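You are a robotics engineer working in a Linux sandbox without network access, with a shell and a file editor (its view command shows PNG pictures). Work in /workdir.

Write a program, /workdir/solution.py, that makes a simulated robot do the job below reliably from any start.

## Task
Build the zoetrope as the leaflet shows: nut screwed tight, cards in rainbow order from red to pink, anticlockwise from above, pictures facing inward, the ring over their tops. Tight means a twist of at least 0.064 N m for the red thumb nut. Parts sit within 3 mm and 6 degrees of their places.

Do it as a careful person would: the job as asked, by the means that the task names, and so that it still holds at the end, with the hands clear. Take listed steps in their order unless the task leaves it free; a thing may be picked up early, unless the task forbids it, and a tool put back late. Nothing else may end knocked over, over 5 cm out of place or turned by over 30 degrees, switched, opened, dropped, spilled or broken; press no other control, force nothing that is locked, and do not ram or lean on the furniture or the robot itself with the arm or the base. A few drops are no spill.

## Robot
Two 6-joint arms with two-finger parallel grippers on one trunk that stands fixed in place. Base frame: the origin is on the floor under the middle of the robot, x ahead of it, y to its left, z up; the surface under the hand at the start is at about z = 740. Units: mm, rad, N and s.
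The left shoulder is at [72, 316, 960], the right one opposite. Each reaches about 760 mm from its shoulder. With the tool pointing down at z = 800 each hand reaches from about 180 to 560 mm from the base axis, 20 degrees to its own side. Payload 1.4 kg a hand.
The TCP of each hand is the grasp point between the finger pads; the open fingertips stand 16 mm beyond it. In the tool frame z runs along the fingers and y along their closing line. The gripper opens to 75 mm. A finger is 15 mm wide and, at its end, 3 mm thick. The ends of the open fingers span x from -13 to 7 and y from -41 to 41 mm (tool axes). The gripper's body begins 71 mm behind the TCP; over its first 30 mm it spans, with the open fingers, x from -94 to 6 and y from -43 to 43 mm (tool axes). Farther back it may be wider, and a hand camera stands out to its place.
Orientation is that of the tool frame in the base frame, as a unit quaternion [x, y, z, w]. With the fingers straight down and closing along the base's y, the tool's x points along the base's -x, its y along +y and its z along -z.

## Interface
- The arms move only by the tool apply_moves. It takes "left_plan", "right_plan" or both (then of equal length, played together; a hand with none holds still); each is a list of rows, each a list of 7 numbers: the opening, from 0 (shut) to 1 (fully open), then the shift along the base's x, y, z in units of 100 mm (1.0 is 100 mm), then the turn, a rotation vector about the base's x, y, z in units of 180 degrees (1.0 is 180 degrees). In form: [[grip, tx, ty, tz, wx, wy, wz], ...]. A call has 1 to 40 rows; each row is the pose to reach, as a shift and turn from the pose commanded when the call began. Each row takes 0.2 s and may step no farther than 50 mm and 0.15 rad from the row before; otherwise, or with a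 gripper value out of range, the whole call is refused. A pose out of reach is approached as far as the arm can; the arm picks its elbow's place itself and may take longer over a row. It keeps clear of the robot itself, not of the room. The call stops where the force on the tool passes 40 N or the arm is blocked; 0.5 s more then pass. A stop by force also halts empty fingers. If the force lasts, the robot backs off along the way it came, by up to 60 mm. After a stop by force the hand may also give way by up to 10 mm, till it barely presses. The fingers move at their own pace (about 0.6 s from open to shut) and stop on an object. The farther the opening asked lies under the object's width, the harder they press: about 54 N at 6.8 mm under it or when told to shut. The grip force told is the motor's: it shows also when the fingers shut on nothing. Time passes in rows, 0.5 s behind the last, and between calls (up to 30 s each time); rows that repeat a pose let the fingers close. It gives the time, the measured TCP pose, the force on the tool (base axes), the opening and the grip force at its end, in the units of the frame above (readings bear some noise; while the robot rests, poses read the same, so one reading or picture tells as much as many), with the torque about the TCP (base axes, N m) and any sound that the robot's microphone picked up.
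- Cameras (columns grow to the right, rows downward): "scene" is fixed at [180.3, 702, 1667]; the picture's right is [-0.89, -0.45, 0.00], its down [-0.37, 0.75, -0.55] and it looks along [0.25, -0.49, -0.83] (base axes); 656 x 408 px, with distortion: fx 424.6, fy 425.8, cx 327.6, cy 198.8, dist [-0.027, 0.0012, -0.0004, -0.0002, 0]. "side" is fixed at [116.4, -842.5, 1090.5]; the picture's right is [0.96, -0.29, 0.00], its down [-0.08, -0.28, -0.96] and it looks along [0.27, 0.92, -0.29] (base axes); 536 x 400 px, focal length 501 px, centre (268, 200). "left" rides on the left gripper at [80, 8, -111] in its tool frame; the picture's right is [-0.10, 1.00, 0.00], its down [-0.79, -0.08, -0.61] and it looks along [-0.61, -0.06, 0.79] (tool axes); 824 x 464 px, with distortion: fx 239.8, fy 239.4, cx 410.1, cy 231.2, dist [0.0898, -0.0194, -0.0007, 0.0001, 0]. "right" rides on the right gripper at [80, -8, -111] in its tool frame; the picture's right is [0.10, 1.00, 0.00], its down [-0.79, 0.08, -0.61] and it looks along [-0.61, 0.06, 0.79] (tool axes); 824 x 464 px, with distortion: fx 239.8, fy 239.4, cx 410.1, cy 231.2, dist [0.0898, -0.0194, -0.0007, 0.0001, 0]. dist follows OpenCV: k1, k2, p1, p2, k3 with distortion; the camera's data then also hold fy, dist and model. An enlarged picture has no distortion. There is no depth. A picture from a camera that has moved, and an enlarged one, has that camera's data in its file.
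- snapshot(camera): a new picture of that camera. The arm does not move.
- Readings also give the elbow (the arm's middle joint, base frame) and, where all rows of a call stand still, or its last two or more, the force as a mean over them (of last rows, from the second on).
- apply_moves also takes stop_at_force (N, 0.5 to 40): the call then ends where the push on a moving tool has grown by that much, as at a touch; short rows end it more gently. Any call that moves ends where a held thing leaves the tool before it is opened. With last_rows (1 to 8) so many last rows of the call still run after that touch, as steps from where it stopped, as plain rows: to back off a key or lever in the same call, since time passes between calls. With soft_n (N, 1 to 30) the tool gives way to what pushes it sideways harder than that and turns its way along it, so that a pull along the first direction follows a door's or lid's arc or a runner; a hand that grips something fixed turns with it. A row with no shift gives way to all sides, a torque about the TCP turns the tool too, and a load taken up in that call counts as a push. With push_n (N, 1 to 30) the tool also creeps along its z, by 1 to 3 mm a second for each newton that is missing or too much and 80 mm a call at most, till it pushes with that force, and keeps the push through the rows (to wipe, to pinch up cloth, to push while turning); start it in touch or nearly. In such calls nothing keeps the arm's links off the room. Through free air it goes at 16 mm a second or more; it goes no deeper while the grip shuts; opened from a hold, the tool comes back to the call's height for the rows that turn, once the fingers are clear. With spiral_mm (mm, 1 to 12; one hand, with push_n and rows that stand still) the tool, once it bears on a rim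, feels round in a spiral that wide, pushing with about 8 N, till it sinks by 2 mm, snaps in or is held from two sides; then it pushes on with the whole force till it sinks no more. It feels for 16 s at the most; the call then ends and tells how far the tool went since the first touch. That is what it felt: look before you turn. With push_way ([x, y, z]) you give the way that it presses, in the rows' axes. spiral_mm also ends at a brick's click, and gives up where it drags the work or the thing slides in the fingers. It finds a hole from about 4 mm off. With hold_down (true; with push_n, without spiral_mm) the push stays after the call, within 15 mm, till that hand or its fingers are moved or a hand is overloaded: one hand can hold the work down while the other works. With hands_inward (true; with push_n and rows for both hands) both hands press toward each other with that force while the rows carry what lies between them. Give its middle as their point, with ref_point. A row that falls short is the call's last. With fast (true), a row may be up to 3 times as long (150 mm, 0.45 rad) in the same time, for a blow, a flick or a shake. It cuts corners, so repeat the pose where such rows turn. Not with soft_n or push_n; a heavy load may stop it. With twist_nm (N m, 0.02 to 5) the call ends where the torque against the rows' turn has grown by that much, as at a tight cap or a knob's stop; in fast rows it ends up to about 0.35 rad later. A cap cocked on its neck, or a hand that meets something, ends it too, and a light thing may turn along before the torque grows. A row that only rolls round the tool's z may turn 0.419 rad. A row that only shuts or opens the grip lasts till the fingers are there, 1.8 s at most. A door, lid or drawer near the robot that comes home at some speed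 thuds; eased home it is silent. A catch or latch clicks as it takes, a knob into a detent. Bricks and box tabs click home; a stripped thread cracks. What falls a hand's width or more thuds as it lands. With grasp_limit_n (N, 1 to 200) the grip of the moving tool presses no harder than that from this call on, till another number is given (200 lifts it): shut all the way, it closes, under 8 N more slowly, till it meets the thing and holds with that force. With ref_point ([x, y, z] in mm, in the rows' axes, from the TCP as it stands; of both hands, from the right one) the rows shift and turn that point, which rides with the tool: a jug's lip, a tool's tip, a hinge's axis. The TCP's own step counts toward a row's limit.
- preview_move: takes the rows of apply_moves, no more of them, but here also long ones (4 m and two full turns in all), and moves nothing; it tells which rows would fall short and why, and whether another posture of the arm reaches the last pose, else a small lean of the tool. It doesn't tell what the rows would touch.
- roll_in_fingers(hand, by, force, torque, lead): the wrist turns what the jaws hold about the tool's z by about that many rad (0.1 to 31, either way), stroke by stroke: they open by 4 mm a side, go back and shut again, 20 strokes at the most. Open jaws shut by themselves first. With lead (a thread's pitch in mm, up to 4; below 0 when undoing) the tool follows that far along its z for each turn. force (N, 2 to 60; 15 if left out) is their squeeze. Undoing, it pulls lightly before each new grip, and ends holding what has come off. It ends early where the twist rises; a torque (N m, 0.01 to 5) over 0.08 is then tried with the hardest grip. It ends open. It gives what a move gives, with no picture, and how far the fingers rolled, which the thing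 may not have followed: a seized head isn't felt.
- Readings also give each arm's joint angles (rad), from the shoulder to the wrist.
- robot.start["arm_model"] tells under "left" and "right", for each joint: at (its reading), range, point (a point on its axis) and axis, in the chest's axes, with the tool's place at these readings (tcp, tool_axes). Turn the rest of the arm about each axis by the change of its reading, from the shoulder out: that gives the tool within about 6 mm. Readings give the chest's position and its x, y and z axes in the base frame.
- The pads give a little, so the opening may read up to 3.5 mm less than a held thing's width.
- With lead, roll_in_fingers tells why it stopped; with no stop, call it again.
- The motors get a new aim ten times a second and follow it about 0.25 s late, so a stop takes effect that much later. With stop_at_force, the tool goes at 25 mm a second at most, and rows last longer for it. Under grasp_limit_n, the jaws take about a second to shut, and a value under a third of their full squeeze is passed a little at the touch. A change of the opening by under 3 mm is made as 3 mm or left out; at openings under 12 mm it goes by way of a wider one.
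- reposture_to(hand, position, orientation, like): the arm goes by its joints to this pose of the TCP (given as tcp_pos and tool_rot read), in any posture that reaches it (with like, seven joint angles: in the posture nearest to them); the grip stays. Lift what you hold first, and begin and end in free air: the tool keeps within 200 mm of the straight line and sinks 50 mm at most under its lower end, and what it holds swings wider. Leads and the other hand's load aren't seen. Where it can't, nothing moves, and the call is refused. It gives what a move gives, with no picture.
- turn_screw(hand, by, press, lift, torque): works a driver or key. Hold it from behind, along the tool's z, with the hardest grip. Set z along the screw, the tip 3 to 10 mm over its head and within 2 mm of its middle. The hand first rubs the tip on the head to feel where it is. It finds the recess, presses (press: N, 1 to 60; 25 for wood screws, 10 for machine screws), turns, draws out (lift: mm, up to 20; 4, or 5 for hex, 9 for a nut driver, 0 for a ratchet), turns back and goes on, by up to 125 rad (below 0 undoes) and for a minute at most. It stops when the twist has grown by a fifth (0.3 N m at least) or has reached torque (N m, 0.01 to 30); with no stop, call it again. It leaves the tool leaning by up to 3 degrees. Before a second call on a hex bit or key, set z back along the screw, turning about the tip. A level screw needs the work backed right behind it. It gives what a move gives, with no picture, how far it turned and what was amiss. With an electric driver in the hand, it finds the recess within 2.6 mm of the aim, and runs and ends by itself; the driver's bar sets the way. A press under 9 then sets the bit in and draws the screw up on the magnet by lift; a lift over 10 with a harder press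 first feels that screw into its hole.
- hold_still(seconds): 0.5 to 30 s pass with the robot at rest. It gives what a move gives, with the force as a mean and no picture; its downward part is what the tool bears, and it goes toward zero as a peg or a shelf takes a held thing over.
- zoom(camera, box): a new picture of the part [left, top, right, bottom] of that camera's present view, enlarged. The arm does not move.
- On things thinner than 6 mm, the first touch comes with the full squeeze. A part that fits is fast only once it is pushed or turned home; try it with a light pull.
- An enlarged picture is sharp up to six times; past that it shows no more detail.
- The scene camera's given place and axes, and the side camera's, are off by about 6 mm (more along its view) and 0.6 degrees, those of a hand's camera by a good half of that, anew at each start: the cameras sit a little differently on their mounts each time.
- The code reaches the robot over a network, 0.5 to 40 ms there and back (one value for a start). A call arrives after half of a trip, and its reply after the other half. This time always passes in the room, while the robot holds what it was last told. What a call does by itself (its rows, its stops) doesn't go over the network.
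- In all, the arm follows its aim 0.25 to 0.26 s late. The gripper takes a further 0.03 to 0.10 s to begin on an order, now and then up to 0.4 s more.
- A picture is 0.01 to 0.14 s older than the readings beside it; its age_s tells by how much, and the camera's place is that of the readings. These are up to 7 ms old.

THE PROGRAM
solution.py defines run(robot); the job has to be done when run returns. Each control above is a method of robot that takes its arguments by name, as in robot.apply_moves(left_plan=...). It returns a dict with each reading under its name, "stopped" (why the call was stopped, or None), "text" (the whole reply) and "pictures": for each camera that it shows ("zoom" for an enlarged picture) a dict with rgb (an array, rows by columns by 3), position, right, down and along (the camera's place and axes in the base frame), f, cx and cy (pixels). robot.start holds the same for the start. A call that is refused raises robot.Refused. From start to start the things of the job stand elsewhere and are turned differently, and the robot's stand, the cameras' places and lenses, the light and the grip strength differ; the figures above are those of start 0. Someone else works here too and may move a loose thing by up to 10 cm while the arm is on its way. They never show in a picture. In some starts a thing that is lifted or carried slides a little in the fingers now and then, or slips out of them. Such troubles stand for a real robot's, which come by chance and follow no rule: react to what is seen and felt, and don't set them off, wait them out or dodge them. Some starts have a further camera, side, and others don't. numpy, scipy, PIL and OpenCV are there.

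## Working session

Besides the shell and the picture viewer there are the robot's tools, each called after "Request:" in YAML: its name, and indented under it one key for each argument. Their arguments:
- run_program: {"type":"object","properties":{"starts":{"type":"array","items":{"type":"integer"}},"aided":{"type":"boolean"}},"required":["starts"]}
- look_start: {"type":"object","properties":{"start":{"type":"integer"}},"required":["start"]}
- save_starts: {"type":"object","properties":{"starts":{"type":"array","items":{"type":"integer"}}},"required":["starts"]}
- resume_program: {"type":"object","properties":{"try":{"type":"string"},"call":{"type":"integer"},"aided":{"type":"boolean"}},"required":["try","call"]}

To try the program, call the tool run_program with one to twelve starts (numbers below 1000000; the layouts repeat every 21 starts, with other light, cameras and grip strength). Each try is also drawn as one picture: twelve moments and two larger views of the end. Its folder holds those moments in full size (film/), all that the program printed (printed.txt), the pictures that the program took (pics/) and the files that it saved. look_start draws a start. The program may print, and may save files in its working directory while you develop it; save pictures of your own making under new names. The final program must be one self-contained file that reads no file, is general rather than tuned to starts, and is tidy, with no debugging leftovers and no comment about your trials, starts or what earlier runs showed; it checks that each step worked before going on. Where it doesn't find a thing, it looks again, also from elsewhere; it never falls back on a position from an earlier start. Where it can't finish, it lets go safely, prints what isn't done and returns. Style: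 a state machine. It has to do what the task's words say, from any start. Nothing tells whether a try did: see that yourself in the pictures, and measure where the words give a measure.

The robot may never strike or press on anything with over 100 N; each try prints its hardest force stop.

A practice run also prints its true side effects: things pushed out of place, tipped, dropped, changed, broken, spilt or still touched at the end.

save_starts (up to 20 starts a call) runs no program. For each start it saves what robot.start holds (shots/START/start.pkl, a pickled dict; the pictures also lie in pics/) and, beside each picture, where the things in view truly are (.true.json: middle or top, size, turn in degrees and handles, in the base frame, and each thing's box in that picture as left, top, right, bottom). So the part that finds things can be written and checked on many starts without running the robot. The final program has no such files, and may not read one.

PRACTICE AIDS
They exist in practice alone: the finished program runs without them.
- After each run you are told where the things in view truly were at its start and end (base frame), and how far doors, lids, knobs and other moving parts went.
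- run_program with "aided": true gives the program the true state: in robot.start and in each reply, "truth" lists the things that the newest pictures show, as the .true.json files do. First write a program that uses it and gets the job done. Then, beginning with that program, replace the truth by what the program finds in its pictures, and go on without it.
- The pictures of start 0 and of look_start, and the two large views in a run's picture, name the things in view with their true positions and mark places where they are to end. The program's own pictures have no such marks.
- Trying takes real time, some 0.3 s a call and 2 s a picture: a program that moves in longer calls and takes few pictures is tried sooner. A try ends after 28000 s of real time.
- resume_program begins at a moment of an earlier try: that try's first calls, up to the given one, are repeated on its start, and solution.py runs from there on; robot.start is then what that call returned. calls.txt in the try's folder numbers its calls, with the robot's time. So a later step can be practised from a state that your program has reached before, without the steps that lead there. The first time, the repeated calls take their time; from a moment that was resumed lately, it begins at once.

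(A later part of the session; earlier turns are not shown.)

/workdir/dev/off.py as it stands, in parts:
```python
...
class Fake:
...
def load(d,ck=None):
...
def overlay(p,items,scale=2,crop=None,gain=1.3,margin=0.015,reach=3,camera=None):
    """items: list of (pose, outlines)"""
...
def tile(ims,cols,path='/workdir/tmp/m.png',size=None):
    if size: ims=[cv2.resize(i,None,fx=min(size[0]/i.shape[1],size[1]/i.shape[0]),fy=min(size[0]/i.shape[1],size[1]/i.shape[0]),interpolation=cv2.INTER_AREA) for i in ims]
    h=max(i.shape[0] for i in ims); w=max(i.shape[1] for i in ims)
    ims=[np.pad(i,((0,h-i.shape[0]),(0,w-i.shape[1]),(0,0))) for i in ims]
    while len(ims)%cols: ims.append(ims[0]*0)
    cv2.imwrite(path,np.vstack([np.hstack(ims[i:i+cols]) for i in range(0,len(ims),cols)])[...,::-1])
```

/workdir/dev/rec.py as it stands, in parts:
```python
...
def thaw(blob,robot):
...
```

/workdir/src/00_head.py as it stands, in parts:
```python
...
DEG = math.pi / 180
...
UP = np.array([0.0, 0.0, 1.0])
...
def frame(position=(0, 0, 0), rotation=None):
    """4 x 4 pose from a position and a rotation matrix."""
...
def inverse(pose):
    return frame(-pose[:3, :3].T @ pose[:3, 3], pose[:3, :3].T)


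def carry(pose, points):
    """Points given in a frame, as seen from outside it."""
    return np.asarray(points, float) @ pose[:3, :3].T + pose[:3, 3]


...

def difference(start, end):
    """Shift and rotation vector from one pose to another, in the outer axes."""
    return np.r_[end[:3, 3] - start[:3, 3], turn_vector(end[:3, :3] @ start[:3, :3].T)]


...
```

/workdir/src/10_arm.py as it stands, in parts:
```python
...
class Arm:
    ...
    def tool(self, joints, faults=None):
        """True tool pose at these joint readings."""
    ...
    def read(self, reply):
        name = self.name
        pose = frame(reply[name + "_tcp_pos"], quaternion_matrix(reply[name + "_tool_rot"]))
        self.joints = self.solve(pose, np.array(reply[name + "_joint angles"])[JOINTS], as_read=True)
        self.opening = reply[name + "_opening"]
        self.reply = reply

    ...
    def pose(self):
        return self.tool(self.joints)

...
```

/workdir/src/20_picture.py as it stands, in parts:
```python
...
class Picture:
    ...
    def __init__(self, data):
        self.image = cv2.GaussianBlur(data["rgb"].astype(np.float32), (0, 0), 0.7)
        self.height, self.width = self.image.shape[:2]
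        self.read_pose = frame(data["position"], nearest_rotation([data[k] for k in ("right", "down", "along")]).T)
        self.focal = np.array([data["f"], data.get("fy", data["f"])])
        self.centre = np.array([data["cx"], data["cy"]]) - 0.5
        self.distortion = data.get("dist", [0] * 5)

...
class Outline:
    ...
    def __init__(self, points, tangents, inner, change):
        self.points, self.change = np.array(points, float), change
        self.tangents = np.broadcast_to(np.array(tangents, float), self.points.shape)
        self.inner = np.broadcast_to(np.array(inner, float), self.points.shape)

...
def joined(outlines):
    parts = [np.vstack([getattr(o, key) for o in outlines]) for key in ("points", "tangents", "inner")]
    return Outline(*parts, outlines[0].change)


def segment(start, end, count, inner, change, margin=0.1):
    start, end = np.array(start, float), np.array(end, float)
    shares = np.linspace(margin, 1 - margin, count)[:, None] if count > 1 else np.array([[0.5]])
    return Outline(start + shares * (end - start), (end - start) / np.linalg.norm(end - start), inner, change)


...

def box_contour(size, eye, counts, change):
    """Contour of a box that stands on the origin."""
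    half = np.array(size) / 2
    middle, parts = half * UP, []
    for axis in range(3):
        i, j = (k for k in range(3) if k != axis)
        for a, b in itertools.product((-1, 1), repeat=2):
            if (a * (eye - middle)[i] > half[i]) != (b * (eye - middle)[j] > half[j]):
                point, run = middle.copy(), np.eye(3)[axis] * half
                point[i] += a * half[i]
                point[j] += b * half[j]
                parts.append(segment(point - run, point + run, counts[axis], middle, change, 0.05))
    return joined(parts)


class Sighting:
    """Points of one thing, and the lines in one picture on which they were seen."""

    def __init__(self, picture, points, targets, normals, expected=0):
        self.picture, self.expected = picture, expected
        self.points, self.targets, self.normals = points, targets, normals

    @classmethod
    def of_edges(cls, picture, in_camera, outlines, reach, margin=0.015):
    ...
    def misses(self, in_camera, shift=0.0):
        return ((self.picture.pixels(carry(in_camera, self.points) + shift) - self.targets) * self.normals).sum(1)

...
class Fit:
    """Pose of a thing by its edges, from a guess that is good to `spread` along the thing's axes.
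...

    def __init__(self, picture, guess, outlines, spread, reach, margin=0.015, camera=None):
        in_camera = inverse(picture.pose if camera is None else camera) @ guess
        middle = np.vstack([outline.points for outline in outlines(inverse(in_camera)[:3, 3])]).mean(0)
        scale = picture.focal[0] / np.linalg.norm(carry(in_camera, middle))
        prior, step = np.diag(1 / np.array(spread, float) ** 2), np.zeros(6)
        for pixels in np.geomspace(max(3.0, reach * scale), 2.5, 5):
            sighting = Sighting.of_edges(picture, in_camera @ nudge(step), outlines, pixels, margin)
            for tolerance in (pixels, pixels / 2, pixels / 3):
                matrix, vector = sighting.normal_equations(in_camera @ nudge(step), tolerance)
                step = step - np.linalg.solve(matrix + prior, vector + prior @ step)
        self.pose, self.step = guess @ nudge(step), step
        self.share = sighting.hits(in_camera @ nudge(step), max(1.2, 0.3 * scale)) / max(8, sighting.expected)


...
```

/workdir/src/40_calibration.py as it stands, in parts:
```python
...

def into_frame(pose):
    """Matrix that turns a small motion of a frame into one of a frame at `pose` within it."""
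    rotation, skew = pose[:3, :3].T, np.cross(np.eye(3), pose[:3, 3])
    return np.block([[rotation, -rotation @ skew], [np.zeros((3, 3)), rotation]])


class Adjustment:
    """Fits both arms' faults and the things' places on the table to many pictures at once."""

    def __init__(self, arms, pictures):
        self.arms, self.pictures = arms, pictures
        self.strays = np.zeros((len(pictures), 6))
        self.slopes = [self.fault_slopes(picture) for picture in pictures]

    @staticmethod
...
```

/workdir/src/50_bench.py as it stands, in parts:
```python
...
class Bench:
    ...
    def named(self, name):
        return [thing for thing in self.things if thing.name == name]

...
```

View /workdir/tmp/m.png

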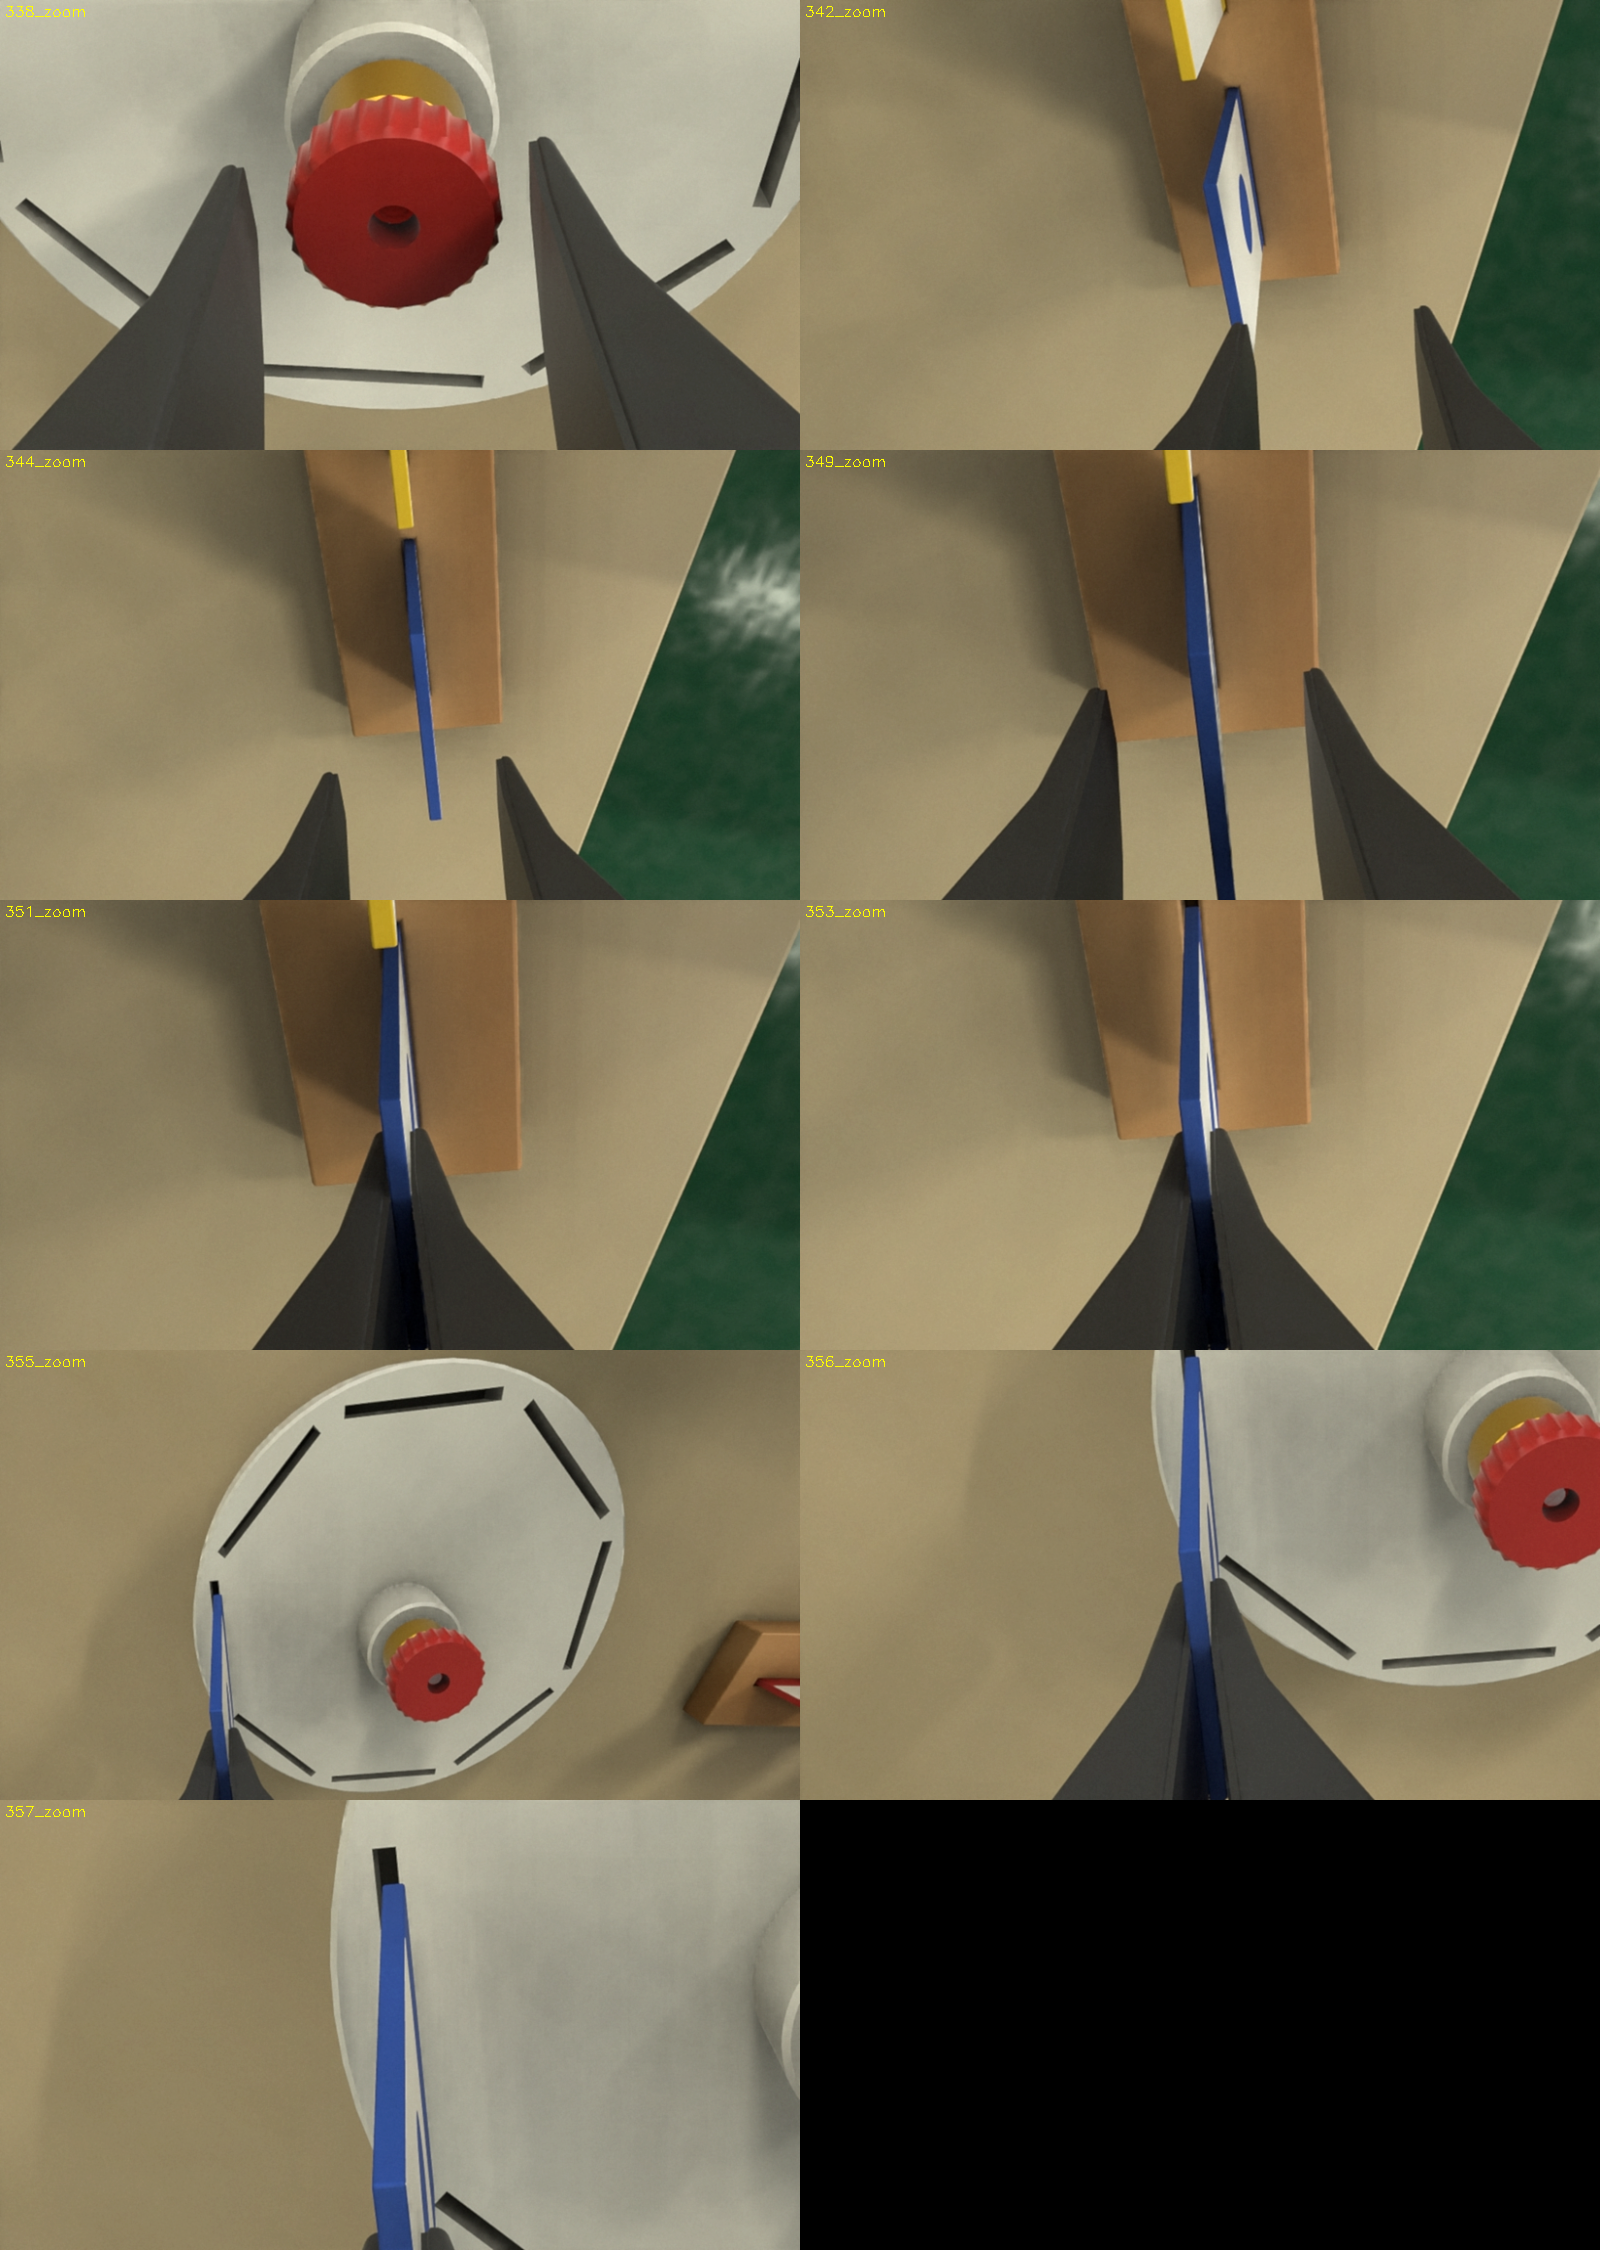

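```bash
cd /workdir && python3 - <<'E'
s=open('src/20_picture.py').read()
a=s.index('def box_contour'); b=s.index('class Sighting')
s=s[:a]+'''def box_contour(size, eye, counts, change, odd_face=None):
    """Contour of a box that stands on the origin, leaving out a face of another colour."""
    half = np.array(size) / 2
    middle, parts = half * UP, []
    faces = {(axis, side): side * half[axis] * np.eye(3)[axis] for axis in range(3) for side in (-1, 1)}
    shown = [(axis, side) for axis, side in faces
             if side * (eye - middle)[axis] > half[axis] and (axis, side) != odd_face]
    for face, other in itertools.product(shown, faces):
        if other not in shown and other[0] != face[0]:
            axis = 3 - face[0] - other[0]
            point, run = middle + faces[face] + faces[other], faces[axis, 1]
            parts.append(segment(point - run, point + run, counts[axis], middle + faces[face], change,
                                 0.05 if half[axis] > 5 else 0.35))
    return joined(parts)


'''+s[b:]
s=s.replace('''    def __init__(self, picture, guess, outlines, spread, reach, margin=0.015, camera=None):''','''    def __init__(self, picture, guess, outlines, spread, reach, margin=0.015, camera=None, pivot=(0, 0, 0)):''')
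s=s.replace('''        prior, step = np.diag(1 / np.array(spread, float) ** 2), np.zeros(6)
''','''        scaled = into_frame(frame(pivot)) / np.array(spread, float)[:, None]
        prior, step = scaled.T @ scaled, np.zeros(6)
''')
open('src/20_picture.py','w').write(s)
s=open('src/40_calibration.py').read()
a=s.index('def into_frame'); b=s.index('class Adjustment')
f=s[a:b]; s=s[:a]+s[b:]
open('src/40_calibration.py','w').write(s)
s=open('src/00_head.py').read()
s=s.replace('def difference(start, end):',f+'def difference(start, end):')
open('src/00_head.py','w').write(s)
E
cat > tmp/c2.py <<'E'
import sys; sys.path.insert(0,'/workdir/dev')
from off import *
arms,pics,log=load('runs/022_start0','runs/021_start0/ck_0290.pkl')
B=thaw(open('runs/022_start0/ck_0308.pkl','rb').read(),Fake(None)); L=B.arms[0]
print(list(pics)); t=B.named('turntable')[0]; rack=B.named('rack')[0]
ch=np.array([.7,.1,-.8])
def mk(th,w=46): return lambda eye:[box_contour((w,th,85),eye,(10,3,16),ch,(1,1))]
ims=[]
g=rack.pose@frame((99,0,5))
for n in list(pics)[:3]:
    p=pics[n]; fr=Fit(p,rack.pose,rack_outlines,(4,4,2,.005,.005,.02),6); g=fr.pose@frame((99,0,5))
    f=Fit(p,g,mk(2.7),(1,1,1,.04,.01,.02),4,pivot=(0,0,7)); print(n,'rack',fr.step[:3],round(fr.share,2),'card',f.step[:3],f.step[3:]/DEG,round(f.share,2),'top',carry(f.pose,(0,0,85)))
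    ims.append(overlay(p,[(fr.pose,rack_outlines),(f.pose,mk(2.7))],1))
for n in list(pics)[3:]:
    p=pics[n]
    for th in (2.5,2.7,2.9,3.0):
        f=Fit(p,p.tool@L.hold,mk(th),(2,.5,.5,.01,.005,.01),2,0.004,pivot=(0,0,75))
        ic=inverse(p.pose)@f.pose; sg=Sighting.of_edges(p,ic,mk(th),3,0.004); m=sg.misses(ic); 
        print(n,th,f.step[:3],f.step[3:]/DEG,round(f.share,2),'median miss %.2f'%np.median(m),'corner',carry(inverse(p.tool)@f.pose,(-23,0,0)))
    f=Fit(p,p.tool@L.hold,mk(2.7),(2,.5,.5,.01,.005,.01),2,0.004,pivot=(0,0,75))
    ims.append(overlay(p,[(f.pose,mk(2.7))],1,margin=0.004))
tile([i[:,100:650] for i in ims],3)
E
python3 tmp/c2.py
```

```text
[293, 295, 300, 302, 304, 306, 307, 308]
293 rack [ 1.08 -1.69 -2.83] 0.87 card [-0.07 -0.21 -0.31] [-1.56 -0.04  0.17] 0.88 top [325.98 537.91 826.68]
295 rack [-0.25 -0.84 -1.07] 1.0 card [-0.24 -0.11  0.24] [-1.48 -0.08  0.27] 0.74 top [325.78 536.11 829.12]
300 rack [ 2.16 -2.03 -1.19] 0.88 card [-0.9  -0.39 -0.26] [-1.78 -0.13 -0.07] 0.8 top [325.52 537.82 828.42]
302 2.5 [-1.66 -0.03  0.12] [-0.2   0.06 -0.39] 0.76 median miss -0.39 corner [24.29  0.16 80.09]
302 2.7 [ 0.39 -0.15  0.05] [-0.27  0.   -0.02] 0.78 median miss -0.06 corner [22.24 -0.12 80.19]
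302 2.9 [ 2.26 -0.28 -0.16] [-0.33 -0.09  0.3 ] 0.74 median miss 0.27 corner [20.37 -0.38 80.44]
302 3.0 [ 3.25 -0.32 -0.16] [-0.31 -0.11  0.37] 0.76 median miss 0.43 corner [19.39 -0.45 80.44]
304 2.5 [-0.36  0.2   0.02] [-0.06 -0.01 -0.11] 0.91 median miss -0.03 corner [22.99  0.28 80.22]
304 2.7 [ 0.91  0.21 -0.21] [-0.04 -0.01  0.15] 0.92 median miss 0.23 corner [21.72  0.17 80.45]
304 2.9 [ 0.84  0.34 -0.06] [ 0.14  0.11 -0.09] 0.84 median miss 0.46 corner [21.79  0.4  80.25]
304 3.0 [ 0.83  0.4  -0.03] [ 0.22  0.13 -0.13] 0.74 median miss 0.66 corner [21.8   0.48 80.22]
306 2.5 [0.51 0.19 0.01] [-0.04  0.01 -0.08] 0.92 median miss -0.02 corner [22.12  0.24 80.22]
306 2.7 [ 0.6  0.2 -0.1] [ 0.    0.09 -0.07] 0.97 median miss 0.37 corner [22.03  0.26 80.3 ]
306 2.9 [ 0.66  0.21 -0.09] [ 0.05  0.08 -0.08] 1.0 median miss 0.84 corner [21.97  0.26 80.29]
306 3.0 [ 0.63  0.23 -0.07] [ 0.11  0.04 -0.  ] 0.68 median miss 0.99 corner [22.    0.26 80.29]
307 2.5 [-0.9   0.23  0.1 ] [-0.02  0.05 -0.34] 0.88 median miss -0.16 corner [23.53  0.39 80.11]
307 2.7 [ 0.81  0.17 -0.05] [-0.05 -0.    0.03] 0.97 median miss 0.10 corner [21.82  0.18 80.29]
307 2.9 [ 0.86  0.15 -0.15] [-0.01  0.15 -0.07] 1.0 median miss 0.70 corner [21.77  0.2  80.32]
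307 3.0 [ 0.85  0.18 -0.1 ] [ 0.04  0.08 -0.01] 0.97 median miss 0.96 corner [21.78  0.21 80.31]
308 2.5 [0.87 0.11 0.11] [ 0.04 -0.09 -0.09] 0.89 median miss -1.15 corner [21.76  0.17 80.16]
308 2.7 [0.84 0.08 0.25] [-0.06 -0.17 -0.21] 0.97 median miss -0.25 corner [21.8   0.19 80.05]
308 2.9 [ 0.96  0.17 -0.26] [-0.02  0.19  0.03] 1.0 median miss 0.61 corner [21.67  0.18 80.42]
308 3.0 [ 0.92  0.13 -0.1 ] [-0.02  0.19 -0.09] 1.0 median miss 1.12 corner [21.71  0.19 80.27]
```

View /workdir/tmp/m.png

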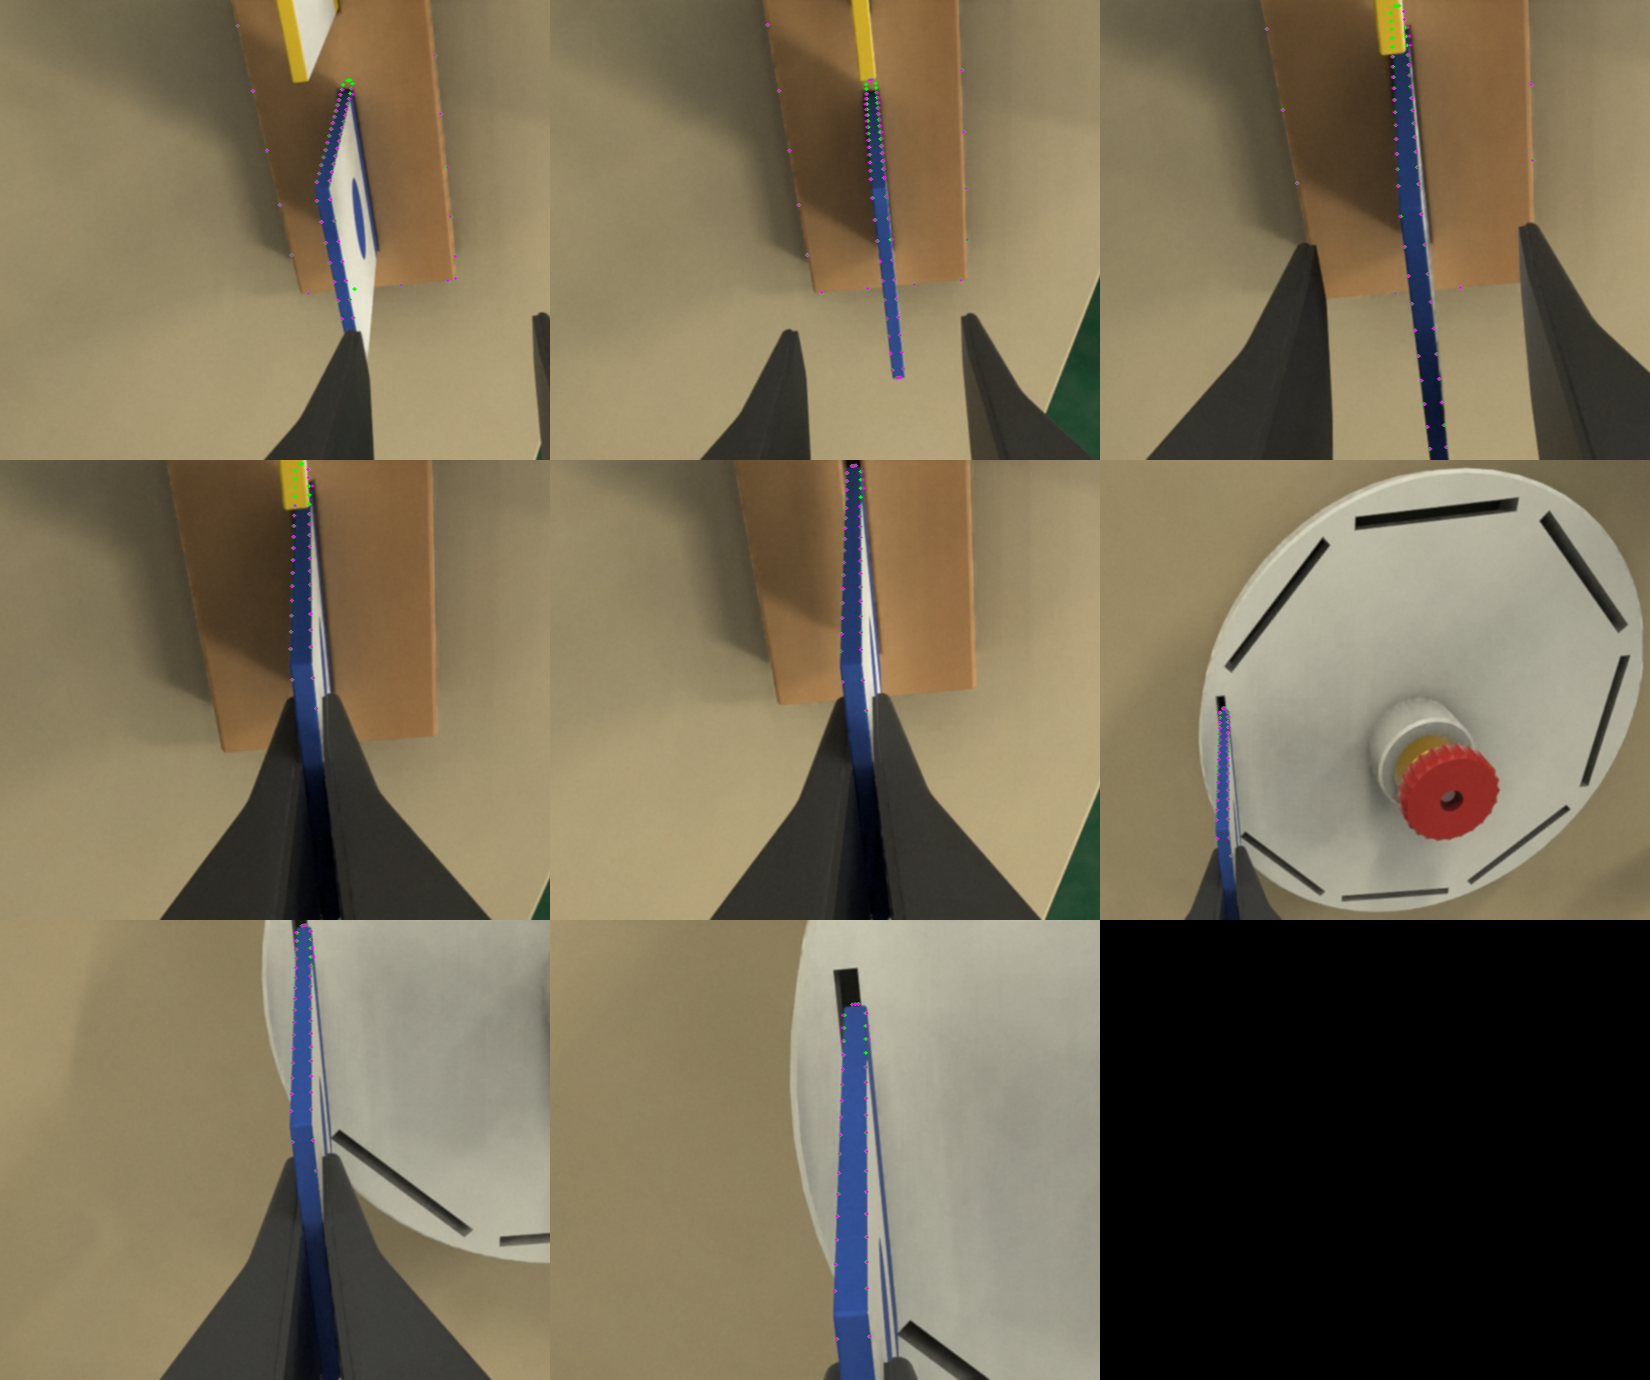

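```bash
cd /workdir && cat >> tmp/c2.py <<'E'
p=pics[308]; im=np.clip(p.image*1.6,0,255).astype(np.uint8)[30:190,350:470]
p2=pics[304]; im2=np.clip(p2.image*1.8,0,255).astype(np.uint8)[0:80,370:430]
tile([cv2.resize(im,None,fx=6,fy=6,interpolation=cv2.INTER_CUBIC),cv2.resize(im2,None,fx=12,fy=12,interpolation=cv2.INTER_CUBIC)],2)
E
python3 tmp/c2.py > /dev/null
```

```text
(no output)
```

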